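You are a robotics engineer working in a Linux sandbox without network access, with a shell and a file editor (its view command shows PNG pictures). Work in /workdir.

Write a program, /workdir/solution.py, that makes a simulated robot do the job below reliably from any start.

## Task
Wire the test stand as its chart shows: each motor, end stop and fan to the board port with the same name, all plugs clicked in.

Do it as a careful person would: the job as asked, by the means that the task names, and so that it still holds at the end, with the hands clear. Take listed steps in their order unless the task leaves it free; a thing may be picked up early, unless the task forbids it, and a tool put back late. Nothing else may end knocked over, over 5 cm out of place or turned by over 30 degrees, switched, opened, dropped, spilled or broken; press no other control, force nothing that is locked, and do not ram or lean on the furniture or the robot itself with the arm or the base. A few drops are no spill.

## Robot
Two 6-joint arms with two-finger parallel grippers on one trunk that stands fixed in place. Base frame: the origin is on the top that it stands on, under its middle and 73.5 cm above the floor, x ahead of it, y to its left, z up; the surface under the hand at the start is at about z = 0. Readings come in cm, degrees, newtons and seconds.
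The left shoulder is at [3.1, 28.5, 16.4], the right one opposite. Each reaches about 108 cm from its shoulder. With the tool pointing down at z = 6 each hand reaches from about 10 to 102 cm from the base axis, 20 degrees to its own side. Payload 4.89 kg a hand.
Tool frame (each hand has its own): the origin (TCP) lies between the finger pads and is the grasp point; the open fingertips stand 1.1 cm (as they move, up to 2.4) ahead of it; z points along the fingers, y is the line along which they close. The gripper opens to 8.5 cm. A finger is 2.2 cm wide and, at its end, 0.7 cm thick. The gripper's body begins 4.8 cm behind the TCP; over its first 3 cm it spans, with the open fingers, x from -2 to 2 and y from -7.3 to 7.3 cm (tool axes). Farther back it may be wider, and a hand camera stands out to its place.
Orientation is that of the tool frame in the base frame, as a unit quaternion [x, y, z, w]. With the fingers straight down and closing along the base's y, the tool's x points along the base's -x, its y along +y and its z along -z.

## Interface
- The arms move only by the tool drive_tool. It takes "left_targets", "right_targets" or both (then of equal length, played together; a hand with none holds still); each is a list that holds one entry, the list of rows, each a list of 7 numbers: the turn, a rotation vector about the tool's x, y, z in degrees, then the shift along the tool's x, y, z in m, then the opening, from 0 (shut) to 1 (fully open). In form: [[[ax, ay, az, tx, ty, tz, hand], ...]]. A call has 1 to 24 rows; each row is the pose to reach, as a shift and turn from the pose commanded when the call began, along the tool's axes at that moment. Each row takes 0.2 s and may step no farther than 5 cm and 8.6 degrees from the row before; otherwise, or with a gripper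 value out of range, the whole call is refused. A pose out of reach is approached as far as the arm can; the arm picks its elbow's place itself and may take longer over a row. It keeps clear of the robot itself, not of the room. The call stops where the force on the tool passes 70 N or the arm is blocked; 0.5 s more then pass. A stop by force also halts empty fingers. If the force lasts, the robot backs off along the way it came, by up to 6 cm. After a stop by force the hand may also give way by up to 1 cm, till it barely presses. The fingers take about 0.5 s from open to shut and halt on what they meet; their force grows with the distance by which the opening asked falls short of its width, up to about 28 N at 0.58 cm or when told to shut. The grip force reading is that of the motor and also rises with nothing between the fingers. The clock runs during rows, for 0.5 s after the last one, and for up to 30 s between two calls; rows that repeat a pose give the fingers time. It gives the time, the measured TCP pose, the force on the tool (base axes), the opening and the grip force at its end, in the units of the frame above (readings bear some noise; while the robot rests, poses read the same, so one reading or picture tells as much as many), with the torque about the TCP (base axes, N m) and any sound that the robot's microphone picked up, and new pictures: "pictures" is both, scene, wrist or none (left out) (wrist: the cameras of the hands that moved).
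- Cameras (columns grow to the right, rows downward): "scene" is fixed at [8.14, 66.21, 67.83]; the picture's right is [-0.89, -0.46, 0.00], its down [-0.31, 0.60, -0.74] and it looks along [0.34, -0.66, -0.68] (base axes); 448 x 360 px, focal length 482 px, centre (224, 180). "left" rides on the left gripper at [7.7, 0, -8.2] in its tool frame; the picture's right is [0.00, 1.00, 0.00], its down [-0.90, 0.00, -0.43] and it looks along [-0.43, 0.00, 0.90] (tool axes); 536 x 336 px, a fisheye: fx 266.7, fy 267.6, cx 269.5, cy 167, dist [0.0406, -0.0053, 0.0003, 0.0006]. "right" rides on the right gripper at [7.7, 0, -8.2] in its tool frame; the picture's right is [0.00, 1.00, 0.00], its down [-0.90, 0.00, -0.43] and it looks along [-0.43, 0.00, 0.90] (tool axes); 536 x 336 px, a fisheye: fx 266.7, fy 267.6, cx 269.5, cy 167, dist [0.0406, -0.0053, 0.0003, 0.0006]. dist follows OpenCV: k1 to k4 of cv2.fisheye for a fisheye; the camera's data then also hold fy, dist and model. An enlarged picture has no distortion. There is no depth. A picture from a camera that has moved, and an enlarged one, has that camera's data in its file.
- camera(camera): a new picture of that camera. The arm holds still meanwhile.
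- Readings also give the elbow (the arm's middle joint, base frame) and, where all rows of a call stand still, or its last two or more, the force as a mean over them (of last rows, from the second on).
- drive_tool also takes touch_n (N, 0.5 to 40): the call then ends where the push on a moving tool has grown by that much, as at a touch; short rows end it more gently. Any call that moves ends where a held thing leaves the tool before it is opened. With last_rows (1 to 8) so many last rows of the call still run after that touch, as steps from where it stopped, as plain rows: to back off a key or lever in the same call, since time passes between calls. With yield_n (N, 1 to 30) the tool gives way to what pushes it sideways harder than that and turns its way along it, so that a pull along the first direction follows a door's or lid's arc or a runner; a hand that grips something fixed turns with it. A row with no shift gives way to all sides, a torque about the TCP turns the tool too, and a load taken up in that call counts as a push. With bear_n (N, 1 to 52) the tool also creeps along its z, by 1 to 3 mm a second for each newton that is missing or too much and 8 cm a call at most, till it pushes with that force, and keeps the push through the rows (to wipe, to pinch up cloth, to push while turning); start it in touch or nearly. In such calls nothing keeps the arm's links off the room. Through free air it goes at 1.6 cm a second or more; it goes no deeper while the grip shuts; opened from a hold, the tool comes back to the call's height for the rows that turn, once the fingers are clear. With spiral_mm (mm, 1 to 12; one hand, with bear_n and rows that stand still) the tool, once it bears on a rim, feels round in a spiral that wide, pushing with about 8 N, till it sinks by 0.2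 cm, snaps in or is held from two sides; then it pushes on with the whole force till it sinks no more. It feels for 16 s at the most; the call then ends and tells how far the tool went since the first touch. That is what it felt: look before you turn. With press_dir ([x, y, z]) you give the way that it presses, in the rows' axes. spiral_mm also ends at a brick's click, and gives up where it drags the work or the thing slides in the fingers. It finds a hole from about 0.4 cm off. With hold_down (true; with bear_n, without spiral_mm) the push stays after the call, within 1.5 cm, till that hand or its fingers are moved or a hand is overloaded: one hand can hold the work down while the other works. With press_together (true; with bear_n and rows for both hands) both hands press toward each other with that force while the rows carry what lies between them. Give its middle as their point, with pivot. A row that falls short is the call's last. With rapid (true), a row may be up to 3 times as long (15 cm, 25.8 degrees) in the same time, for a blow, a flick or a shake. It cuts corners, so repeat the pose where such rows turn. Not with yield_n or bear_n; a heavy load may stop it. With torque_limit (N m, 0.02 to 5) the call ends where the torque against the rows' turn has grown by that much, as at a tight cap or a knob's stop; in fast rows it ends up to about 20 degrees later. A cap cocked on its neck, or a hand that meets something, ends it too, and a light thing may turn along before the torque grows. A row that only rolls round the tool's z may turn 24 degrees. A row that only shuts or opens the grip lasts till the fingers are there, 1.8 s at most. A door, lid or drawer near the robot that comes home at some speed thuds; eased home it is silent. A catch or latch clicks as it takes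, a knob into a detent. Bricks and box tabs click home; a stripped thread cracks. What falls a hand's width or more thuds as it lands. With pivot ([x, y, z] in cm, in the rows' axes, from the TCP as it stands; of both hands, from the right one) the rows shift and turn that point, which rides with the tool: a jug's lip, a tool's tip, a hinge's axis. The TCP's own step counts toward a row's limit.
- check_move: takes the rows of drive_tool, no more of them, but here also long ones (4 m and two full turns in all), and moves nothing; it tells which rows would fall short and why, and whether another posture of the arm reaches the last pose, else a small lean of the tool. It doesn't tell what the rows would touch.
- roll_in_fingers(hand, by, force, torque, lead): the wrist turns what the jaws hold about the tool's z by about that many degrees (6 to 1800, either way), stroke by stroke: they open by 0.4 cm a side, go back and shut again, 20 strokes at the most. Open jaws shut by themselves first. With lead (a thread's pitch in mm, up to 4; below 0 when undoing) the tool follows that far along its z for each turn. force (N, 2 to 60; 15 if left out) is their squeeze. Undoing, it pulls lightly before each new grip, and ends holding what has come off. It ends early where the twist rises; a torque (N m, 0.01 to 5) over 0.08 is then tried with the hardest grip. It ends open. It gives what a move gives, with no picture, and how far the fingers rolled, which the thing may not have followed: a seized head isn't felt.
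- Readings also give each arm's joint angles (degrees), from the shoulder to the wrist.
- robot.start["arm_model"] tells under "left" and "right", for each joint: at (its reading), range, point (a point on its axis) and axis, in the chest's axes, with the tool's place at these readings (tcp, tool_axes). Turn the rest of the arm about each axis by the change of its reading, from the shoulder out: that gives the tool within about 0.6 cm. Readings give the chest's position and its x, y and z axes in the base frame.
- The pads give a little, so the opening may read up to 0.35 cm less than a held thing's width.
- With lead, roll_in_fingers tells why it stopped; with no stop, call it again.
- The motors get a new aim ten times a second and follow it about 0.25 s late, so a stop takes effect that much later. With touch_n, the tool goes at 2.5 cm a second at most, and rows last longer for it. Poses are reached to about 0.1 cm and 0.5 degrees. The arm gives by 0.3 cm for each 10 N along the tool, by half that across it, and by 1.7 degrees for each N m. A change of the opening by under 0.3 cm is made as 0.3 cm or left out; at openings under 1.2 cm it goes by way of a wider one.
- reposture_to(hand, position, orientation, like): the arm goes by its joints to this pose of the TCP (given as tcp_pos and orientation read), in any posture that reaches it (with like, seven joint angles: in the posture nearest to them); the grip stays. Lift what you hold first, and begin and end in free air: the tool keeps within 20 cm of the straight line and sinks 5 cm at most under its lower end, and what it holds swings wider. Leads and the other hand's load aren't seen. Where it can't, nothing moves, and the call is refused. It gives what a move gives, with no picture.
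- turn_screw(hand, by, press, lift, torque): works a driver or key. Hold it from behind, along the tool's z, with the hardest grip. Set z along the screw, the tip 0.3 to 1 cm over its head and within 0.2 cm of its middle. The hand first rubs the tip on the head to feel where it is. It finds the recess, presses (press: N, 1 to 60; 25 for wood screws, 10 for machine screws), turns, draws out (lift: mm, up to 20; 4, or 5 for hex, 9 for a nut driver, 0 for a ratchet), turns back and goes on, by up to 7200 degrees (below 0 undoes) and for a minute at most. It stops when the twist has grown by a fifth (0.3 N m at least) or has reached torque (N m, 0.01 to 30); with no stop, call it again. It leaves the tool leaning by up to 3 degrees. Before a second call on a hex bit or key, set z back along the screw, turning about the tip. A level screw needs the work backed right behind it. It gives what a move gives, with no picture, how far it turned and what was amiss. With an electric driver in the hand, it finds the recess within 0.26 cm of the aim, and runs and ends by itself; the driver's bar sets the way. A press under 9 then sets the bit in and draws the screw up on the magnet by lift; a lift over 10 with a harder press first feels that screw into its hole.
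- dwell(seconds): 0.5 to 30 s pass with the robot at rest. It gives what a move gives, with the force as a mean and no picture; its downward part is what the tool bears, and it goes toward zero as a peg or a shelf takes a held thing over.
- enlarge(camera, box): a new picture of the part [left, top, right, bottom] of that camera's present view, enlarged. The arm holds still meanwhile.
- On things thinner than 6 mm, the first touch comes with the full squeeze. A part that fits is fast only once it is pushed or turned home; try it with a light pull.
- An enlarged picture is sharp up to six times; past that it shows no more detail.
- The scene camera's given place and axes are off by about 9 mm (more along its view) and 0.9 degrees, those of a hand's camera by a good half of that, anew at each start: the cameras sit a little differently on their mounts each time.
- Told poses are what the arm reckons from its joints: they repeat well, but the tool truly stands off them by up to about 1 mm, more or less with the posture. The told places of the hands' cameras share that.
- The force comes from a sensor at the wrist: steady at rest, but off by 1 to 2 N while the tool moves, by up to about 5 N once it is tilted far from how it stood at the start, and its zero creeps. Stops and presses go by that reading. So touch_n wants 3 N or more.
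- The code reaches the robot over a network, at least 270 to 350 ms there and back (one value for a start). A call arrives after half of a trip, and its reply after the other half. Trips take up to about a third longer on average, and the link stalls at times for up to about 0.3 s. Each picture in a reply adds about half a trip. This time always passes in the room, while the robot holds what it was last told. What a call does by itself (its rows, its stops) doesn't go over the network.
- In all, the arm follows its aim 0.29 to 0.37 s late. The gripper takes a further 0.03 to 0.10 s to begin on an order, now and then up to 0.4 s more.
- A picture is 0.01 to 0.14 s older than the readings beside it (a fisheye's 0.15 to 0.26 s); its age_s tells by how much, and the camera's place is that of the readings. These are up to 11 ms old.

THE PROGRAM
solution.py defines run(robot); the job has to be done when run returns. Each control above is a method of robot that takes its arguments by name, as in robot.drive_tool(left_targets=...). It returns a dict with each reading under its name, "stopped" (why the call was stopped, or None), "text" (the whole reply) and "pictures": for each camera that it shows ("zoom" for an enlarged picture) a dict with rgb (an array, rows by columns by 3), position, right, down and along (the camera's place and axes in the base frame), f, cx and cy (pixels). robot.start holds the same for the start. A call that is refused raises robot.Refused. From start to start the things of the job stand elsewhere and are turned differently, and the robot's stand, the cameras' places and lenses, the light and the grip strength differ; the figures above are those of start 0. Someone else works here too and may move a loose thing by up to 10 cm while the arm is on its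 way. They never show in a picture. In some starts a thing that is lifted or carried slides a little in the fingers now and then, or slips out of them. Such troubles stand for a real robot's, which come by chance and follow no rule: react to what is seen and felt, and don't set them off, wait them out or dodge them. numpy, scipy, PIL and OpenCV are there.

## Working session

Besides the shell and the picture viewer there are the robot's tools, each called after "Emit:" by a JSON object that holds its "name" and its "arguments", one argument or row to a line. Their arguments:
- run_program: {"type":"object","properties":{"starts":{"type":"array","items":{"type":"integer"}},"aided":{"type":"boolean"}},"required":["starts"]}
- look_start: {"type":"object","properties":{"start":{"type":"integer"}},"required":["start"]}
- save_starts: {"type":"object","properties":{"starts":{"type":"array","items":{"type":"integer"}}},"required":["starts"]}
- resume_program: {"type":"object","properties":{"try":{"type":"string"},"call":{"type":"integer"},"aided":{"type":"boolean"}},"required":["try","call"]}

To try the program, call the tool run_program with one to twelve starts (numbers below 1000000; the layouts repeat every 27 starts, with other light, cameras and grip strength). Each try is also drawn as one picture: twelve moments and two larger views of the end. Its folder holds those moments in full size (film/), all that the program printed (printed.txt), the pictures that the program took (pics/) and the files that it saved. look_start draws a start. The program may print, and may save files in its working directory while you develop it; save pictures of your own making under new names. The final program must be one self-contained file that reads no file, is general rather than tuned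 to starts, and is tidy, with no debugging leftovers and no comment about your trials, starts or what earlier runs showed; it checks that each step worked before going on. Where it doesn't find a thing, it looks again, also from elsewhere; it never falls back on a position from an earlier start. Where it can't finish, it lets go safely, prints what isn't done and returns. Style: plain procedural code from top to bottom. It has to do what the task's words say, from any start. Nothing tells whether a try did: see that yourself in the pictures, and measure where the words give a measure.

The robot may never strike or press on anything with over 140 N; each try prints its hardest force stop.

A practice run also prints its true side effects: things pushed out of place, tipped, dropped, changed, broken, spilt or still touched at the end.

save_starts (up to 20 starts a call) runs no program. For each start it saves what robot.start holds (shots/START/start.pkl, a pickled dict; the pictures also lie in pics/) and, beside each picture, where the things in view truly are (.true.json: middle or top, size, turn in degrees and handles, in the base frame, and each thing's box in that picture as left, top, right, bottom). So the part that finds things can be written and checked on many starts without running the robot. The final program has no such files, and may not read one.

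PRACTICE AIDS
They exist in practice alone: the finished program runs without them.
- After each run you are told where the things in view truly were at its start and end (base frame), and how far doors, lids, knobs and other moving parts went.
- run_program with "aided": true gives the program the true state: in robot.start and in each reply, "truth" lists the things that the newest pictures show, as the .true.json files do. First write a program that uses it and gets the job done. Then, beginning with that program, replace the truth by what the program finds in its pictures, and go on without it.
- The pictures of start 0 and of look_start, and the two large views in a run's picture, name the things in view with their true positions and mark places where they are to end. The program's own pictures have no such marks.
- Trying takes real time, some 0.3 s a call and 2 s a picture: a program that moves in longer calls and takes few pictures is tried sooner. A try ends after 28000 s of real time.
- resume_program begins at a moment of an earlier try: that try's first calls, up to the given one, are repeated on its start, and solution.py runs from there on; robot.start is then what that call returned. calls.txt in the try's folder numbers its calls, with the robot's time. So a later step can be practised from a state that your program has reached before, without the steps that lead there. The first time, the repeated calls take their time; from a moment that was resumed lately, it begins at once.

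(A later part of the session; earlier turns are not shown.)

```bash
cd /workdir/dev; cat p4.py
```

```text
# ---------------------------------------------------------------- picking up

def survey(hand, plugged, aside):
    """A view of the side of the top that this hand serves, and the leads in it."""
    def robot_body(ground):
        x, y = np.moveaxis(in_base_frame(hand, ground), -1, 0)
        return (x < 16.5) & (abs(y) > 31) | (x < 7) & (abs(y) < 9)

    axes = tool_axes(0, -13)
    place = np.array([-17.5, -(14 + aside) * hand["side"], 46])
    move(hand, rise(hand, 14), *turning(hand, (place - axes @ CAMERA_PLACE, axes)), opening=FULL_OPENING)
    cams = [look(hand, column, 108, 216) for column in (174, 364)]
    view = overhead(cams, (-42, place[1] - 38), (2, place[1] + 38), 0.08, robot_body)
    return view, find_leads(view, plugged)


def look_closely(hand, colour, pose):
    """A close view of a plug and its pose there, or None if it has gone."""
    axes = tool_axes(np.clip(pose[2], -45, 45), -5)
    move(hand, (np.array([max(pose[0], -22), pose[1], 25]) - axes @ CAMERA_PLACE, axes))
    view = overhead([look_at(hand, np.array([*pose[:2], 0]), 130)], pose[:2] - 7, pose[:2] + 7, 0.04)
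    pose, quality = fit_plug(view, colour, pose, 0.8)
    return (view, pose) if quality > 0.45 else None


def pinch_pose(point, yaw, lean, clearance):
    """The tool's pose with the fingertips over a point and their lowest corner so far above the top."""
    axes = tool_axes(yaw, lean)
    tip = np.array([*point[:2], clearance + FINGER_WIDTH / 2 * abs(np.sin(np.radians(lean)))])
    return tip - FINGERTIP * axes[:, 2], axes


def plug_pinch(pose, clearance=0.14):
    return pinch_pose(placed(pose, np.array([-0.35, 0, 0]))[0], pose[2], LEAN, clearance)


def raised(pose, height):
    return pose[0] + height * UP, pose[1]


def clears_stand(pose):
    """Whether the fingers, the knuckles, the camera and the wrist keep off the stand and its chart."""
    parts = (((-1.1, 1.1), 1.9, FINGERTIP), ((-1.5, 1.5), 4.0, -1.5), ((-2, 2), 6.5, -4.8), ((4, 10), 3, -6.7), ((-6, 6), 6, -24))
    x, y, z = (pose[0] + np.array([[x, y, z] for xs, half, z in parts for x in xs for y in (-half, half)]) @ pose[1].T).T
    return bool(((x < -0.7) | (x < 4) & (z > np.where(abs(y) < 11, 7, 11))).all())


def can_pinch(hand, *poses):
    return all(map(clears_stand, poses)) and in_reach(hand, raised(poses[0], 12), *poses, raised(poses[-1], 12))


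def pinch(hand, pose, opening, short):
    """Comes down on a pose and shuts the fingers. Gives the width held, or 0 if they were stopped more than `short` above it."""
    if not move(hand, rise(hand, 14), *turning(hand, raised(pose, 12)), raised(pose, 3.5), opening=opening):
        return 0.0
    trim(hand, *raised(pose, 3.5))
    if not move(hand, pose, touch_n=4) and hand["aim"][0][2] > pose[0][2] + short:
        return 0.0
    move(hand, opening=0)
    return read(hand, "gripper_width")


def let_go(hand):
    """Opens the fingers and lifts them clear, giving way to a cord that clings to them."""
    narrow = max(min(read(hand, "gripper_width"), 1.8), 0.6) + 0.9
    move(hand, opening=narrow)
    for opening in (narrow, 4.0):
        for _ in range(3):
            if shift(hand, np.array([-0.2, 0, 2.6]), opening=opening, touch_n=4):
                break
            way = 2.5 * unit(force(hand) * [1, 1, 0.5])
            shift(hand, np.array([min(way[0], -2.5 - hand["aim"][0][0]), *way[1:]]), touch_n=4)
    move(hand, rise(hand, 14))


def take_plug(hand, view, pose):
    """Gives the width held, and the grip: the plug's middle in the tool's frame, and the lean that holds it level."""
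    beside = placed(pose, lattice(np.arange(-1.6, 1.0, 0.15), (-1.8, -1.6, -1.4, -1.2, -1.0, 1.0, 1.2, 1.4, 1.6, 1.8), (-0.4,)))
    width = pinch(hand, plug_pinch(pose, 0.42 if shows(view, "thing", beside).max() > 0.75 else 0.14), 2.3, 0.5)
    place, axes = tool_pose(hand)
    return width, ((np.array([*pose[:2], BODY[2]]) - place) @ axes * [1, 0, 1], LEAN)


def holding(grip, centre, yaw=0.0, roll=0.0):
    """The tool's pose that puts the held plug level at a place and heading."""
    axes = tool_axes(yaw, grip[1], roll)
    return np.array(centre) - axes @ grip[0], axes


def free_spot(view, near):
    """A bare place on the top close to a point."""
    spots = lattice(np.arange(-20, -6.5), near[1] + np.arange(-6, 6.5), [0])[0]
    clutter = sample(cv2.GaussianBlur(view["maps"]["thing"], (0, 0), 1.5 / view["pixel"]), project(view, spots))
    return spots[(clutter + 0.008 * np.linalg.norm(spots[:, :2] - near, axis=1)).argmin(), :2]


def roll_over(hand, grip, pose, way):
    """Tips a plug that was taken on its side, so that it falls flat when it is let go."""
    for roll, x in itertools.product((52 * way, -52 * way), (pose[0], pose[0] - 5)):
        upright, tipped = holding(grip, [x, pose[1], 3.0], pose[2]), holding(grip, [x, pose[1], 2.0], pose[2], roll)
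        if clears_stand(tipped) and in_reach(hand, upright, tipped, raised(tipped, 14)):
            return move(hand, rise(hand, upright[0][2]), upright, raised(tipped, 1), tipped, touch_n=5)
    return False


# ---------------------------------------------------------------- plugging in

def nose_depth(hand, grip):
    place, axes = tool_pose(hand)
    return (place + axes @ grip[0])[0] + NOSE_END


def line_up(hand, colour, grip, port):
    """Holds a plug just before a port and looks at both. Gives the grip as it is seen and the port's mouth, or None."""
    for _ in range(3):
        trim(hand, *holding(grip, [-NOSE_END - STAND_OFF, port, PORT_Z]))
        place, axes = tool_pose(hand)
        cam = look(hand, 269, 235, 120)
        pose, quality = fit_held(cam, colour, place + axes @ grip[0])
        lean = grip[1] + pose[3] - 2
        if quality < 0.6 or not -4 < lean < 40:
            return None
        settled = abs(max(lean, 4) - grip[1]) < 5
        grip = (pose[:3] + 0.035 * UP - place) @ axes, max(lean, 4)
        if settled:
            mouth, shown = fit_port(cam, colour, port)
            return grip, mouth if shown > 0.45 else np.array([0, port, PORT_Z])
    return None


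def push_on(hand, grip, hardest):
    """Pushes a plug on in short steps and eases off. Gives "clicked", "blocked" at the mouth, "stuck" inside, or "nothing"."""
    heard(hand, "snap")
    depths, outcome = 2 * [nose_depth(hand, grip)], None
    while outcome is None:
        shift(hand, np.array([0.25, 0, 0]), pace=0.5)
        depths.append(nose_depth(hand, grip))
        push = -force(hand)[0]
        if heard(hand, "snap"):
            outcome = "clicked"
        elif push > 17 and depths[-1] < min(0.45, depths[-3] + 0.08):
            outcome = "blocked"
        elif push > hardest or depths[-1] > 1.25 or len(depths) > 20:
            outcome = "stuck" if push > 15 else "nothing"
    shift(hand, np.array([force(hand)[0] / STIFFNESS, 0, 0]))
    return outcome


def press_home(hand, port):
    """Presses on the back of the plug in a port with the fingers astride its cord. Gives whether it sits home."""
    place, axes = plug_pinch(np.array([-BODY[0], port, 0]), PORT_Z - BODY[2] + 0.14)
    corner = np.array([-FINGER_WIDTH / 2, 0, FINGERTIP])
    behind = place - [2.9, 0, 0], axes
    move(hand, rise(hand, 14), raised(behind, 5), opening=2.0)
    move(hand, behind, touch_n=4)
    move(hand, opening=1.0)
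    grip = corner + [BODY[0], 0, 0] @ axes, LEAN
    move(hand, (place - [1.7, 0, 0], axes), pace=1.0, touch_n=4)
    outcome = push_on(hand, grip, 42)
    home = outcome == "clicked" or outcome == "stuck" and nose_depth(hand, grip) > 0.6
    shift(hand, np.array([-0.6, 0, 0]))
    let_go(hand)
    return home


def insert(hand, colour, grip, port):
    """From just before a port, pushes the held plug in. Gives how that went, and the grip."""
    outcome = "blocked"
    for dither in (0, 0.1, -0.15):
        lined = line_up(hand, colour, grip, port)
        if lined is None:
            break
        grip, mouth = lined
        before = holding(grip, mouth + [-NOSE_END - 0.3, 0, dither])
        move(hand, before, pace=0.5, touch_n=4)
        trim(hand, *before)
        outcome = push_on(hand, grip, 32)
        if outcome != "blocked":
            break
        grip = grip[0] - [nose_depth(hand, grip) - 0.05, 0, 0] @ before[1], grip[1]
        shift(hand, np.array([-STAND_OFF, 0, 0]), pace=1.0)
    return outcome, grip


def plug_in(hand, view, end, port, route, way):
    """Takes a loose plug along a route to a port. Gives whether it clicked in; if not, it is laid down again."""
    close = look_closely(hand, end["colour"], end["pose"])
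    if close is None:
        return False
    width, grip = take_plug(hand, *close)
    outcome = None
    if abs(width - 2 * BODY[1]) < 0.08:
        stops = [raised(hand["aim"], 4)] + [holding(grip, [*point, 4.6]) for point in route]
        stops += [holding(grip, [-5, port, 4.2]), holding(grip, [-NOSE_END - STAND_OFF, port, PORT_Z])]
        spot = None
        if move(hand, *stops, touch_n=7) and read(hand, "gripper_width") > 1:
            outcome, grip = insert(hand, end["colour"], grip, port)
            spot = free_spot(view, (-10, port))
        if outcome not in ("clicked", "stuck") and read(hand, "gripper_width") > 1:
            if spot is not None:
                move(hand, holding(grip, [-5, port, PORT_Z]), holding(grip, [*spot, 4]), touch_n=12)
            place, axes = hand["aim"]
            shift(hand, (BODY[2] + 0.15 - (place + axes @ grip[0])[2]) * UP, touch_n=4)
    elif width > 1:
        roll_over(hand, grip, close[1], way)
    let_go(hand)
    return outcome == "clicked" or outcome == "stuck" and press_home(hand, port)


# ---------------------------------------------------------------- making room

def depth_in(points, outlines):
    """How far points lie inside the deepest of some outlines; below 0 outside of them all."""
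    depth = np.full(points.shape[:-1], -99.0)
    for outline in outlines:
        sides = ConvexHull(outline[:, :2]).equations
        depth = np.maximum(depth, -(points[..., :2] @ sides[:, :2].T + sides[:, 2]).max(-1))
    return depth


def distance(points, others):
    return cKDTree(others).query(points)[0]


def plug_points(ends):
    poses = np.array([end["pose"] for end in ends if end["port"] is None] + [[99.0, 0, 0]])
    return placed(poses, lattice((-1, 0, 1, 1.7), (-0.55, 0.55), (0,))).reshape(-1, 3)[:, :2]


def is_loose(lead):
    return all(end["port"] is None for end in lead["ends"])


def free_length(view, colour, path, others):
    """How far along a cord's path no other loose lead lies over it."""
    fine = np.linspace(path[:-1], path[1:], 5, endpoint=False).transpose(1, 0, 2).reshape(-1, 3)
    covered = np.zeros(len(fine), bool)
    for other in filter(is_loose, others):
        near = distance(fine, other["path"]) < 0.4
        covered |= near & ((other["colour"] == colour) | (shows(view, colour, fine) < 0.5 * shows(view, other["colour"], fine)))
    return 0.1 * np.argmax(np.r_[covered, True])


def cord_points(leads):
    return np.vstack([np.full((1, 2), 99.0)] + [lead["path"][:, :2] for lead in leads])


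def loose_ends(view, leads):
    """Each loose plug with its lead, its cord's path from there, the lead's other end, and what else lies about."""
    ends = []
    for lead in leads:
        others = [other for other in leads if other is not lead]
        around = {"cords": cord_points(others), "anchored": cord_points(itertools.filterfalse(is_loose, others)),
                  "plugs": plug_points([end for other in others for end in other["ends"]])}
        for way in (1, -1):
            (end, partner), path = lead["ends"][::way], lead["path"][::way]
            if end["port"] is None:
                ends.append(dict(end, **around, lead=lead, colour=lead["colour"], path=path[:, :2], partner=partner,
                                 free=free_length(view, lead["colour"], path, others)))
    return ends


def hemmed_in(end):
    """Whether a cord crosses a loose plug, or another plug lies where the fingers must go."""
    def within(points, half_length, half_width):
        return (abs((points - end["pose"][:2]) @ turn("z", end["pose"][2])[:2, :2]) < [half_length, half_width]).all(1).any()

    return (within(np.vstack([end["cords"], end["path"][10:]]), 1.8, 0.8)
            or within(np.vstack([end["plugs"], plug_points([end["partner"]])]), 1.7, 1.85))


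def near_robot(hand, points):
    """How much the camera, behind plugs at these points, would crowd the robot's trunk or its arms' feet."""
    cameras = in_base_frame(hand, points - [10, 0])
    feet = [(hand["robot"].start["arm_model"][name]["point"][0][:2], 13) for name in SIDE] + [((0, 0), 9)]
    return sum(ramp(np.linalg.norm(cameras - place, axis=-1), radius + 1, radius - 1) for place, radius in feet)


def place_cost(hand, end, points, keep_off):
    """How bad it would be for a plug to lie at these points."""
    base = in_base_frame(hand, points)
    out_of_reach = (points[:, 0] > -6) | (base[:, 0] < 13) | (abs(points[:, 1]) > 35) | (abs(base[:, 1]) > 10 + 1.05 * base[:, 0])
    return (15 * ramp(depth_in(points, keep_off), -3.5, 0) + 12 * near_robot(hand, points) + 12 * out_of_reach
            + 5 * ramp(distance(points, end["cords"]), 3.0, 1.5) + 7 * ramp(distance(points, end["plugs"]), 3.5, 2.0))


def move_cost(hand, end, moves, keep_off):
    """What each (x, y, twist) of a lead's end costs, wherever it is pinched; that counts in the lead's other plug."""
    pose, partner, steps = end["pose"], end["partner"], moves[:, :2]
    length, backward = np.linalg.norm(steps, axis=1), unit(end["path"][20] - pose[:2])
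    cost = (0.12 * length + 3 * ramp(length, 5, 2) + 20 * (length < 2) + 6 * ramp(abs(wrap(pose[2] + moves[:, 2])), 45, 150)
            + 0.02 * abs(moves[:, 2]) + 8 * ramp(steps @ backward, end["free"] - 2, end["free"] + 3))
    if partner["port"] is None:
        apart, legs = partner["pose"][:2] - pose[:2], end["path"][-21] - end["path"][20]
        across = unit(legs - legs @ backward * backward)
        other = partner["pose"][:2] + (np.linalg.norm(apart) < 8) * np.outer(steps @ backward, backward)
        cost += 0.4 * place_cost(hand, end, other, keep_off) + 6 * np.maximum(steps @ across - (apart @ across - 3.0), 0)
    return cost


def grip_cost(view, end, k, grip, opening):
    """What speaks against pinching a lead at the k-th point of its path, which lies at `grip`; 0 stands for the plug."""
    room = np.outer((-1, 1), opening / 2 + np.array([0, 0.35, 0.7])).ravel()
    fingers = placed(grip, lattice(np.arange(-1.3, 1.4, 0.2), room, (-0.4,)))
    crowded = shows(view, "thing", fingers).max() + shows(view, "unseen", fingers).max()
    if k == 0:
        return 2 * crowded + 99 * (hemmed_in(end) or not end["seen"])
    path = end["path"]
    shown = shows(view, end["colour"], np.c_[path[k - 2:k + 3], np.full(5, CORD_RADIUS)]).mean()
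    neighbour = distance(path[k - 2:k + 3], np.vstack([end["cords"], path[k + 9:]])).min()
    return 0.5 + 0.06 * k + 8 * crowded + 6 * ramp(shown, 0.5, 0.2) + 8 * ramp(neighbour, 1.1, 0.7)


def plan_drag(hand, view, end, keep_off, tried):
    """Where to pinch a plug or its cord, and where to take it so that the plug lies free and outside some outlines.

    Gives the cheapest plan that is in reach, or None.
    """
    path, pose, port = end["path"], end["pose"], end["partner"]["port"]
    twists = (0,) if abs(pose[2]) < 75 else (0, -35, 35, -70, 70)
    moves = np.array(list(itertools.product(np.arange(-22.5, 9.1, 1.5), np.arange(-10.5, 10.6, 1.5), twists)))
    steps, turns = moves[:, :2], turn("z", moves[:, 2:])[:, :2, :2]
    length, shares = np.linalg.norm(steps, axis=1), np.linspace(0.1, 1, 10)[:, None, None]
    common, plans = move_cost(hand, end, moves, keep_off), []
    for k in (0, *range(4, 35, 2)):
        grip = np.array([*path[k], np.degrees(np.arctan2(*(path[k - 2] - path[k + 2])[::-1]))]) if k else pose
        opening = 1.5 if k else 2.3
        plug = grip[:2] + steps + turns @ (pose - grip)[:2]
        fingers_way, plug_way = grip[:2] + shares * steps, pose[:2] + shares * (plug - pose[:2])
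        cost = (common + place_cost(hand, end, plug, keep_off) + grip_cost(view, end, k, grip, opening)
                + 0.002 * k * abs(moves[:, 2]) + 0.012 * k * np.linalg.norm(steps - length[:, None] * unit((grip - pose)[:2]), axis=1)
                + 12 * (distance(fingers_way, end["anchored"]) < 1.3).any(0)
                + length * (0.2 * (distance(fingers_way, end["cords"]) < 1.3) + 0.4 * (distance(fingers_way, end["plugs"]) < 1.8)
                            + 0.3 * (distance(plug_way, end["plugs"]) < 1.2)).mean(0)
                + 2 * sum(past["colour"] == end["colour"] and abs(past["k"] - k) < 4 for past in tried))
        if port is not None:
            cost += 10 * np.maximum(np.linalg.norm(fingers_way[-1] - [-3, port], axis=1) - (CORD_LENGTH - k / 2 - 6), 0)
        plans += [{"cost": cost[i], "colour": end["colour"], "k": k, "grip": grip, "move": moves[i], "opening": opening}
                  for i in np.argsort(cost)[:3]]
    for plan in sorted(plans, key=lambda plan: plan["cost"])[:20]:
        grip, clearance = plan["grip"], 0.04 if plan["k"] else 0.4
        for facing in sorted(wrap(grip[2] + np.array([0, 180])), key=abs):
            poses = pinch_pose(grip, facing, 0, clearance), pinch_pose(grip + plan["move"], facing + plan["move"][2], 0, clearance + 0.1)
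            if can_pinch(hand, *poses):
                return dict(plan, poses=poses)
    return None


def drag(hand, plan, lift):
    """Pinches a cord or a plug and draws it over the top. Gives whether it got there."""
    start, end = plan["poses"]
    held = pinch(hand, start, plan["opening"], 1.25) > 0.1
    arrived = held and move(hand, raised(start, lift), raised(end, lift), touch_n=4)
    if held and not arrived:
        back = (start[0] - hand["aim"][0]) * [1, 1, 0]
        shift(hand, min(np.linalg.norm(back), 3) * unit(back))
    if held:
        shift(hand, (end[0][2] - hand["aim"][0][2]) * UP, touch_n=4)
    let_go(hand)
    return arrived


# ---------------------------------------------------------------- the job

def natural_port(end, job):
    """Of a job's two ports, the one that this plug reaches without putting a loop in its cord."""
    x, y = (end["path"] - end["path"][0]).T
    return (min if x[:-1] @ y[1:] < y[:-1] @ x[1:] else max)(job, MATE[job])


def lead_for(job, leads, plugged):
    """The lead that is begun for a job, else the loose one that lies nearest to where it is wanted, else None."""
    side, colour = np.sign(job), dict(PORTS)[job]
    if {job, MATE[job]} & plugged:
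        return next((lead for lead in leads if any(end["port"] in (job, MATE[job]) for end in lead["ends"])), None)
    jobs = [y for y in BOARD_Y if y * side > 0 and dict(PORTS)[y] == colour and not {y, MATE[y]} & plugged]
    loose = [lead for lead in leads if is_loose(lead) and lead["colour"] == colour]
    loose = sorted(loose, key=lambda lead: -side * lead["path"][:, 1].mean())[:len(jobs)]
    return loose[0 if abs(job) == max(map(abs, jobs)) else -1] if loose else None


def buried(end, bows):
    """Whether a plug of a loose lead lies among the bows."""
    return is_loose(end["lead"]) and depth_in(end["pose"][:2], bows) > -1


def trouble(hand, end, bows, tried):
    """What speaks against taking a plug where it lies; 0 if nothing does."""
    pose = end["pose"]
    return (4 * (not end["seen"]) + 2 * hemmed_in(end) + 1.2 * buried(end, bows) + 8 * (not can_pinch(hand, plug_pinch(pose)))
            + 0.6 * sum(past["k"] == 0 and np.linalg.norm((past["grip"] - pose)[:2]) < 1.5 for past in tried))


def next_plug(hand, ends, job, bows, tried):
    """Of a lead's loose ends the one to go on with, its port, its trouble, and the end that is to blame for that."""
    ways = []
    for end in ends:
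        own = trouble(hand, end, bows, tried)
        if end["partner"]["port"] is not None:
            return end, MATE[end["partner"]["port"]], own, end
        other, port = next(other for other in ends if other is not end), natural_port(end, job)
        others = 1.2 * buried(other, bows)
        spread = (other["pose"][1] - port) * np.sign(MATE[port] - port)
        ways.append((own + 4 * ramp(spread, 12, -2), end, port, max(own, others), end if own >= others else other))
    return min(ways, key=lambda way: way[0])[1:]


def plan_route(hand, end, port, bows):
    """Points over which a plug is carried, so that the other one of its lead doesn't get caught in the bows."""
    x, y = end["pose"][:2]
    routes = [[(-8, port)]]
    if is_loose(end["lead"]):
        ahead = max(-12 - x, 0)
        lane = end["partner"]["pose"][:2] + np.outer(np.linspace(0, ahead + 3, 6), [1, 0])
        if depth_in(lane, bows).max() < -1.5:
            routes.insert(0, [(x + ahead, y), (-9, port)])
        else:
            routes = [[(turn_x, port)] for turn_x in (-16, -13, -10.5) if turn_x > x] + routes
    for route in routes[:-1]:
        if in_reach(hand, *[raised(plug_pinch(np.array([*point, 0])), 4) for point in route]):
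            return route
    return routes[-1]


def make_way(hand, view, leads, ends, jobs, plugged, bows, tried):
    """A plan to draw back a plug that lies where the next job's lead has to go, or None."""
    taken = [lead_for(job, leads, plugged) for job in jobs]
    sweeps = [np.vstack([bow(job)] + ([] if lead is None else [lead["path"]])) for job, lead in zip(jobs, taken)]
    for end in sorted(ends, key=lambda end: -end["pose"][0]):
        place = end["pose"][:2]
        in_the_way = depth_in(place, sweeps[:1]) > 0.3 or depth_in(place, [bow(jobs[0])]) > -1.5
        if in_the_way and end["seen"] and is_loose(end["lead"]) and end["lead"] is not taken[0] and not buried(end, bows):
            before = next((k for k, lead in enumerate(taken) if lead is end["lead"]), len(taken))
            plan = plan_drag(hand, view, end, bows + sweeps[:before], tried)
            if plan and plan["cost"] < 20:
                return plan
    return None


def set_free(hand, view, culprit, ends, bows, tried):
    """A plan to draw a plug that can't be taken, or the plug beside it, to a better place; or None."""
    near = [end for end in ends if end is culprit or hemmed_in(culprit) and np.linalg.norm((end["pose"] - culprit["pose"])[:2]) < 2.6]
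    plans = [plan_drag(hand, view, end, bows if is_loose(end["lead"]) else [], tried) for end in near]
    return min(filter(None, plans), key=lambda plan: plan["cost"], default=None)


def wire_side(hand, plugged):
    """Wires the half of the stand across from this hand's arm, making room where that is needed."""
    order = [-y * hand["side"] for y in (1.6, 8.0, 4.8, 11.2)]
    tries, cleared, tried = dict.fromkeys(order, 0), dict.fromkeys(order, 0), []
    for attempt in range(70):
        if heard(hand, "pop"):
            plugged -= {y for y in sorted(plugged) if y * hand["side"] < 2 and not press_home(hand, y)}
        jobs = sorted([job for job in order if not {job, MATE[job]} <= plugged and tries[job] < 20],
                      key=lambda job: (tries[job] // 10, not {job, MATE[job]} & plugged))
        if not jobs:
            return
        job, count = jobs[0], tries[jobs[0]] % 10
        view, leads = survey(hand, plugged, (0, 0, 0, 5, 0, 0, -5, 0, 0, -20)[count])
        if "pop" in hand["sounds"]:
            continue
        ends, lead = loose_ends(view, leads), lead_for(job, leads, plugged)
        bows = [other["path"] for other in leads if all(end["port"] is not None for end in other["ends"])]
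        own = [end for end in ends if end["lead"] is lead]
        if not own:
            tries[job] += 3
            continue
        plan = make_way(hand, view, leads, ends, jobs, plugged, bows, tried) if is_loose(lead) and cleared[job] < 4 else None
        if plan:
            cleared[job] += 1
        else:
            tries[job] += 1
            end, port, risk, culprit = next_plug(hand, own, job, bows, tried)
            plan = set_free(hand, view, culprit, ends, bows, tried) if risk > 0.7 + 0.2 * count else None
        if plan:
            drag(hand, plan, 2 if count < 5 else 5)
            tried.append(plan)
        elif risk < 4 and plug_in(hand, view, end, port, plan_route(hand, end, port, bows), (1, -1)[attempt // 2 % 2]):
            plugged.add(port)
            tries[job], tried = 0, []
        else:
            tried.append({"colour": end["colour"], "k": 0, "grip": end["pose"]})


def run(robot):
    hands = [new_hand(robot, name) for name in SIDE]
    plugged, stand = set(), None
    for hand, idle in 2 * (hands[::-1], hands):
        if all(y in plugged for y, _ in PORTS if y * hand["side"] < 0):
            continue
        park(idle)
        unpark(hand)
        stand = find_stand(hand) if stand is None else stand
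        if stand is None:
            continue
        if hand["measured"] or measure_stand(hand, stand):
            wire_side(hand, plugged)
        move(hand, rise(hand, 30), opening=FULL_OPENING)
    missing = [name for name, y in zip(CHART, BOARD_Y) if not {y, MATE[y]} <= plugged]
    print("Not wired: " + ", ".join(missing) if missing else "All leads are wired and clicked in.")
```

```bash
cd /workdir/dev; cat dbg.py build.sh lg.py sm.py surv.py t8.py crop.py t15.py
```

```text
# ================= DEBUG
import pickle, time, traceback
np.set_printoptions(suppress=True, precision=2, linewidth=200)
COUNT = [0]
LOG = open('log.txt', 'w')
import builtins
def print(*a, **k): builtins.print(*a, file=LOG, flush=True, **k)
def keep(cam, name, **more):
    COUNT[0] += 1
    pickle.dump(dict(more, cam=cam), open(f'{COUNT[0]:03d}_{name}.pkl', 'wb'))
    cv2.imwrite(f'{COUNT[0]:03d}_{name}.jpg', cam['rgb'][:, :, ::-1])
def picture_of(cams, view):
    im = np.zeros(view['ground'].shape, np.uint8)
    for cam in cams[::-1]:
        px = project(cam, view['ground']); m = in_picture(cam, px)
        im[m] = sample(cam['rgb'], px)[m]
    return im[:, :, ::-1].copy()
def draw_plug(im, view, p, c=(0, 255, 0)):
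    cv2.polylines(im, [project(view, placed(p, np.array([[-1, -.7, .6], [1, -.7, .6], [1.9, 0, .3], [1, .7, .6], [-1, .7, .6]]))[0]).round().astype(np.int32)], True, c)
_overhead = overhead
def overhead(cams, low, high, pixel, *hidden):
    view = _overhead(cams, low, high, pixel, *hidden); view['dbg'] = (cams, low, high, pixel)
    return view
LAST = {}
def I(v): return str(np.round(v).astype(int)).replace('[ ', '[').replace('  ', ' ').replace('  ', ' ')
def px(p): return tuple(project(LAST['view'], np.array([*p[:2], 0.2])).round().astype(int).tolist())
def redraw(): cv2.imwrite(LAST['name'], LAST['im'])
_survey = survey
def survey(hand, plugged, *a, **k):
    view, leads = _survey(hand, plugged, *a, **k)
    COUNT[0] += 1
    im = picture_of(view['dbg'][0], view)
    for l in leads:
        for p in project(view, l['path'])[::2]: cv2.circle(im, tuple(p.round().astype(int)), 1, (255, 255, 0), -1)
        for e in l['ends']:
            if e['port'] is None: draw_plug(im, view, e['pose'], (0, 255, 0) if e['seen'] else (255, 0, 255))
    LAST.update(view=view, im=im, name=f'{COUNT[0]:03d}_survey.jpg'); redraw()
    pickle.dump({'args': view['dbg'], 'plugged': set(plugged), 'origin': hand['origin'], 'axes': hand['axes'], 'name': hand['name']}, open(f'{COUNT[0]:03d}_survey.pkl', 'wb'))
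    print(f'#{COUNT[0]} t={hand["reading"]["clock"]:.0f}', ' | '.join(f"{l['colour'][0]} " + ' '.join(I(e['pose']) + '?' * (not e['seen']) if e['port'] is None else str(e['port']) for e in l['ends']) for l in leads if l['path'][:, 1].mean() * hand['side'] < 6 and any(e['port'] is None for e in l['ends'])))
    return view, leads
_look_closely = look_closely
def look_closely(hand, colour, pose):
    r = _look_closely(hand, colour, pose)
    if r is not None:
        COUNT[0] += 1
        im = picture_of(r[0]['dbg'][0], r[0]); draw_plug(im, r[0], r[1])
        cv2.imwrite(f'{COUNT[0]:03d}_close.jpg', im)
        pickle.dump({'args': r[0]['dbg'], 'colour': colour, 'pose': pose}, open(f'{COUNT[0]:03d}_close.pkl', 'wb'))
    else: print('   gone')
    return r
_calibrate = calibrate
def calibrate(cams, stand):
    r = _calibrate(cams, stand); print('calibrate', stand, r[0], r[1][:3], np.degrees(r[1][3:]), round(r[2], 2)); return r
_move = move
PUSH = []
def move(hand, *a, **k):
    r = _move(hand, *a, **k)
    if not r: print('   stop:', str(hand['reading']['stopped'])[:90], tool_pose(hand)[0], force(hand), read(hand, 'gripper_width'))
    if hand['reading'].get('heard') and not PUSH: print('   heard', hand['reading']['heard'])
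    if PUSH: PUSH.append(f"{nose_depth(hand, PUSH[0]):.2f}:{-force(hand)[0]:.0f}" + ('!' + hand['reading']['heard'] if hand['reading'].get('heard') else ''))
    return r
_push_on = push_on
def push_on(hand, grip, *a):
    PUSH.append(grip); r = _push_on(hand, grip, *a); print('   push', r, *PUSH[1:], force(hand)); PUSH.clear(); return r
_pinch = pinch
def pinch(hand, *a):
    w = _pinch(hand, *a); print('   pinch', w, f'z{tool_pose(hand)[0][2]:.2f}'); return w
_fit_held = fit_held
def fit_held(cam, colour, centre):
    r = _fit_held(cam, colour, centre)
    keep(cam, 'hand', colour=colour, centre=centre, fit=r)
    print(f'   held {COUNT[0]}', ','.join(f'{v:.2f}' for v in r[0][:3] - centre), f'p{r[0][3]:.0f} q{r[1]:.2f}'); return r
_fit_port = fit_port
def fit_port(cam, colour, port):
    r = _fit_port(cam, colour, port); print('   port', ','.join(f'{v:.2f}' for v in r[0][1:] - [port, 3]), f'q{r[1]:.2f}'); return r
_press_home = press_home
def press_home(hand, port):
    r = _press_home(hand, port); print('   PRESS', port, r); return r
_roll_over = roll_over
def roll_over(hand, grip, pose, way):
    r = _roll_over(hand, grip, pose, way); print('   ROLL', way, r); return r
_plug_in = plug_in
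def plug_in(hand, view, end, port, route, *a):
    pts = [px(end['pose'])] + [px(p) for p in route] + [px((-2, port))]
    cv2.polylines(LAST['im'], [np.array(pts)], False, (255, 255, 255), 1); redraw()
    print('  PLUG', end['colour'], I(end['pose']), port); r = _plug_in(hand, view, end, port, route, *a)
    if not r: print('   FAILED')
    return r
_drag = drag
def drag(hand, plan, *a):
    start, end = plan['poses']
    cv2.arrowedLine(LAST['im'], px(start[0]), px(end[0]), (255, 0, 0), 2, tipLength=0.1); redraw()
    print('  DRAG', I([*start[0][:2], wrap(heading(start[1]) + 180)]), I([*end[0][:2], wrap(heading(end[1]) + 180)])); r = _drag(hand, plan, *a)
    if not r: print('   FAILED')
    return r
_plan_drag = plan_drag
def plan_drag(hand, view, end, *a):
    r = _plan_drag(hand, view, end, *a); print('   plan', end['colour'][0], I(end['pose']), None if r is None else f"c{r['cost']:.0f}k{r['k']}"); return r
_next_plug = next_plug
def next_plug(hand, ends, job, *a):
    r = _next_plug(hand, ends, job, *a); print('   job', job, f"{r[2]:.1f}:{I(r[0]['pose'])}>{r[1]}"); return r
_run = run
def run(robot):
    try: _run(robot)
    except Exception: print(traceback.format_exc()); raise
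#!/bin/bash
cd /workdir/dev
if [ "$1" = final ]; then cat p1.py p2.py p2b.py p3.py p4.py > ../solution.py; else cat p1.py p2.py p2b.py p3.py p4.py dbg.py $1 > ../solution.py; fi
python3 -m py_compile ../solution.py && wc -l ../solution.py
import sys,re
d=sys.argv[1]; lo=int(sys.argv[2]) if len(sys.argv)>2 else 0; hi=int(sys.argv[3]) if len(sys.argv)>3 else 9999
full=len(sys.argv)>4
t=open(f'/workdir/runs/{d}/log.txt').read()
for blk in re.split(r'\n(?=#|calibrate|Not wired|All leads|Traceback)',t):
    m=re.match(r'#(\d+)',blk)
    if not m:
        if lo==0 and not (blk.startswith('calib') and float(blk.split('\n')[0].split()[-1])>0.85): print(blk[:1500].strip())
        continue
    n=int(m.group(1))
    if not lo<=n<=hi: continue
    out=[f'#{n}']
    ls=blk.split('\n'); bad=full or 'FAILED' in blk or 'blocked' in blk or 'stuck' in blk
    if full: out=[ls[0]]
    for l in ls[1:]:
        l=l.strip()
        if l.startswith('job'):
            if bad or 'DRAG' in blk: out.append('j'+l[4:])
        elif l.startswith('PLUG'): out.append('P'+l[5]+l[l.index(' ',5):])
        elif l.startswith('DRAG'): out.append('D'+l[4:])
        elif l.startswith('stop'):
            k='touch' if 'force on the tool changed' in l else 'short' if 'None' in l else l[5:60]
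            v=re.findall(r'\[([^\]]*)\]',l)
            if bad or k!='touch': out.append(k+'@'+','.join(f'{float(x):.1f}' for x in v[-2].split()))
        elif l.startswith('pinch'):
            if bad or abs(float(l.split()[1])-1.41)>0.02: out.append('w'+l.split()[1])
        elif l.startswith('held'):
            if bad or abs(float(l.split()[3][1:]))>6: out.append('h'+l[5:])
        elif l.startswith('port'):
            if bad: out.append(l)
        elif l.startswith('push'):
            p=l.split('[')[0].split()[1:]
            out.append(p[-2].replace('!snap','!') if 'snap' in l and not full else ' '.join(p))
        elif l=='FAILED': out.append('XX')
        else: out.append(l)
    print(' '.join(out))
import sys,glob,re
for d in sorted(glob.glob(f'/workdir/runs/{sys.argv[1]}_start*'),key=lambda d:int(d.split('start')[1])):
    t=open(d+'/log.txt').read()
    print(d.split('start')[1],'surveys',len(re.findall(r'^#',t,re.M)),*[f'{k}:{t.count(k)}' for k in ('DRAG','FAILED','blocked','stuck','ROLL','pop','thud','gone','Traceback') if k in t],t.strip().split('\n')[-1][:30])
import sys,glob,cv2,numpy as np
d=sys.argv[1]; idx=eval(sys.argv[2]); cols=int(sys.argv[3]) if len(sys.argv)>3 else 3; sc=float(sys.argv[4]) if len(sys.argv)>4 else 0.7
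fs=sorted(glob.glob(f'/workdir/runs/{d}/*_survey.jpg'))
fs=fs[idx] if isinstance(idx,slice) else [f for f in fs if int(f.split('/')[-1][:3]) in idx]
ims=[]
for f in fs:
    i=cv2.imread(f)[50:,150:-150]
    g=np.percentile(i[100:400],70); i=(255*((i/g*0.62).clip(0,1))).astype(np.uint8)
    i=cv2.resize(i,None,fx=sc,fy=sc,interpolation=cv2.INTER_AREA); cv2.putText(i,f.split('/')[-2].split('start')[1]+':'+f.split('/')[-1][:3],(3,14),0,0.5,(255,255,255),2); ims.append(i)
H=min(i.shape[0] for i in ims);W=min(i.shape[1] for i in ims);ims=[i[:H,:W] for i in ims]
while len(ims)%cols: ims.append(ims[0]*0)
cv2.imwrite('/workdir/v/a.png',np.vstack([np.hstack(ims[k:k+cols]) for k in range(0,len(ims),cols)]))
# offline: planner on saved surveys with a fake robot
import pickle,sys,time,glob
exec(''.join(open(f'/workdir/dev/p{k}.py').read() for k in (1,2,'2b',3,4)))
np.set_printoptions(suppress=True,precision=1,linewidth=170)
class R:
    start=pickle.load(open('/workdir/shots/5/start.pkl','rb'))
    def check_move(self,**k): return {'text':'every row is in reach'}
def picture_of(cams, view):
    im = np.zeros(view['ground'].shape, np.uint8)
    for cam in cams[::-1]:
        px = project(cam, view['ground']); m = in_picture(cam, px)
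        im[m] = sample(cam['rgb'], px)[m]
    return im[:, :, ::-1].copy()
ims=[]
for a in sys.argv[1:]:
    r,s,n=a.split(':'); d=pickle.load(open(f'../runs/{int(r):03d}_start{s}/{int(n):03d}_survey.pkl','rb')); t=time.time()
    hand=new_hand(R(),d['name']); hand['origin'],hand['axes']=d['origin'],d['axes']
    def robot_body(ground):
        x, y = np.moveaxis(in_base_frame(hand, ground), -1, 0)
        return (x < 16.5) & (abs(y) > 31) | (x < 7) & (abs(y) < 9)
    view=overhead(*d['args'],robot_body); plugged=d['plugged']; leads=find_leads(view,plugged); t1=time.time()
    im=picture_of(d['args'][0],view)
    def px(p): return tuple(project(view, np.array([*p[:2], 0.2])).round().astype(int).tolist())
    for l in leads:
        for p in project(view, l['path'])[::2]: cv2.circle(im, tuple(p.round().astype(int)), 1, (255, 255, 0), -1)
    ends=loose_ends(view,leads)
    order=[-y * hand["side"] for y in (1.6, 8.0, 4.8, 11.2)]
    jobs=sorted([job for job in order if not {job, MATE[job]} <= plugged],key=lambda job: not {job, MATE[job]} & plugged); job=jobs[0]
    lead=lead_for(job,leads,plugged); own=[e for e in ends if e['lead'] is lead]
    bows=[o["path"] for o in leads if all(e["port"] is not None for e in o["ends"])]
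    plan=make_way(hand,view,leads,ends,jobs,plugged,bows,[]) if own and is_loose(lead) else None
    txt=''
    if own:
        end,port,risk,culprit=next_plug(hand,own,job,bows,[]); txt=f'job {job} port {port} risk {risk}'
        if plan is None and risk>.7: plan=set_free(hand,view,culprit,ends,bows,[])
        cv2.polylines(im,[np.array([px(end['pose'])]+[px(p) for p in plan_route(hand,end,port,bows)]+[px((-2,port))])],False,(255,255,255),1)
    if plan: cv2.arrowedLine(im,px(plan['poses'][0][0]),px(plan['poses'][1][0]),(255,0,0),2,tipLength=0.1)
    for e in ends:
        if e['free']<31: cv2.circle(im,px(e['path'][int(e['free']*2)]),6,(0,255,0),1)
    print(a,txt,plan and (round(plan['cost'],1),plan['k']),round(t1-t,1),round(time.time()-t1,1))
    i=im[50:,150:-150]; g=np.percentile(i[100:400],70); i=(255*((i/g*0.62).clip(0,1))).astype(np.uint8)
    i=cv2.resize(i,None,fx=.68,fy=.68,interpolation=cv2.INTER_AREA); cv2.putText(i,a,(3,14),0,0.5,(255,255,255),2); ims.append(i)
H=min(i.shape[0] for i in ims);W=min(i.shape[1] for i in ims);ims=[i[:H,:W] for i in ims]; cols=3
while len(ims)%cols: ims.append(ims[0]*0)
cv2.imwrite('/workdir/v/a.png',np.vstack([np.hstack(ims[k:k+cols]) for k in range(0,len(ims),cols)]))
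import sys,cv2,numpy as np
# crop.py run:start:n:x:y ... -> crops (24 cm) of survey pictures round stand-frame points
import pickle
ims=[]
for a in sys.argv[1:]:
    r,s,n,x,y=a.split(':'); f=f'/workdir/runs/{int(r):03d}_start{s}/{int(n):03d}_survey'
    low=pickle.load(open(f+'.pkl','rb'))['args'][1]; i=cv2.imread(f+'.jpg')
    c=((float(y)-low[1])/.08,(float(x)-low[0])/.08)
    i=cv2.getRectSubPix(i,(220,220),c); g=np.percentile(i,70); i=(255*((i/g*0.62).clip(0,1))).astype(np.uint8)
    i=cv2.resize(i,None,fx=1.5,fy=1.5); cv2.putText(i,':'.join((r,s,n)),(3,14),0,0.5,(255,255,255),2); ims.append(i)
cols=4
while len(ims)%cols: ims.append(ims[0]*0)
cv2.imwrite('/workdir/v/a.png',np.vstack([np.hstack(ims[k:k+cols]) for k in range(0,len(ims),cols)]))
# offline: lead finding over all surveys of a run; lists those with unseen ends on the own side
import pickle,sys,time,glob
from multiprocessing import Pool
exec(''.join(open(f'/workdir/dev/p{k}.py').read() for k in (1,2,'2b',3,4)))
np.set_printoptions(suppress=True,precision=0,linewidth=170)
def one(f):
    d=pickle.load(open(f,'rb'))
    def robot_body(ground):
        x, y = np.moveaxis(in_base_frame(d, ground), -1, 0)
        return (x < 16.5) & (abs(y) > 31) | (x < 7) & (abs(y) < 9)
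    view=overhead(*d['args'],robot_body); leads=find_leads(view,d['plugged']); side=-SIDE[d['name']]
    bad=[l['colour'][0]+str(l['ends'][0]['port'] or l['ends'][0]['pose'].round().astype(int)) for l in leads if not l['ends'][1]['seen'] and (l['ends'][0]['port'] or l['ends'][0]['pose'][1])*side>-3]
    n=sum(l['path'][:,1].mean()*side>0 for l in leads)
    return f.split('/')[-2].replace('_start',':').lstrip('0')+':'+f.split('/')[-1][:3].lstrip('0'),bad,n
fs=[f for r in sys.argv[1:] for f in sorted(glob.glob(f'../runs/{r}/*_survey.pkl')) if not ('016_start9' in f and int(f.split('/')[-1][:3])>30)]
with Pool(2) as p: R=p.map(one,fs)
print(len(R),sum(bool(r[1]) for r in R))
print('; '.join(f"{a} {' '.join(b)}" for a,b,n in R if b))
print('few',[a for a,b,n in R if n<4])
```

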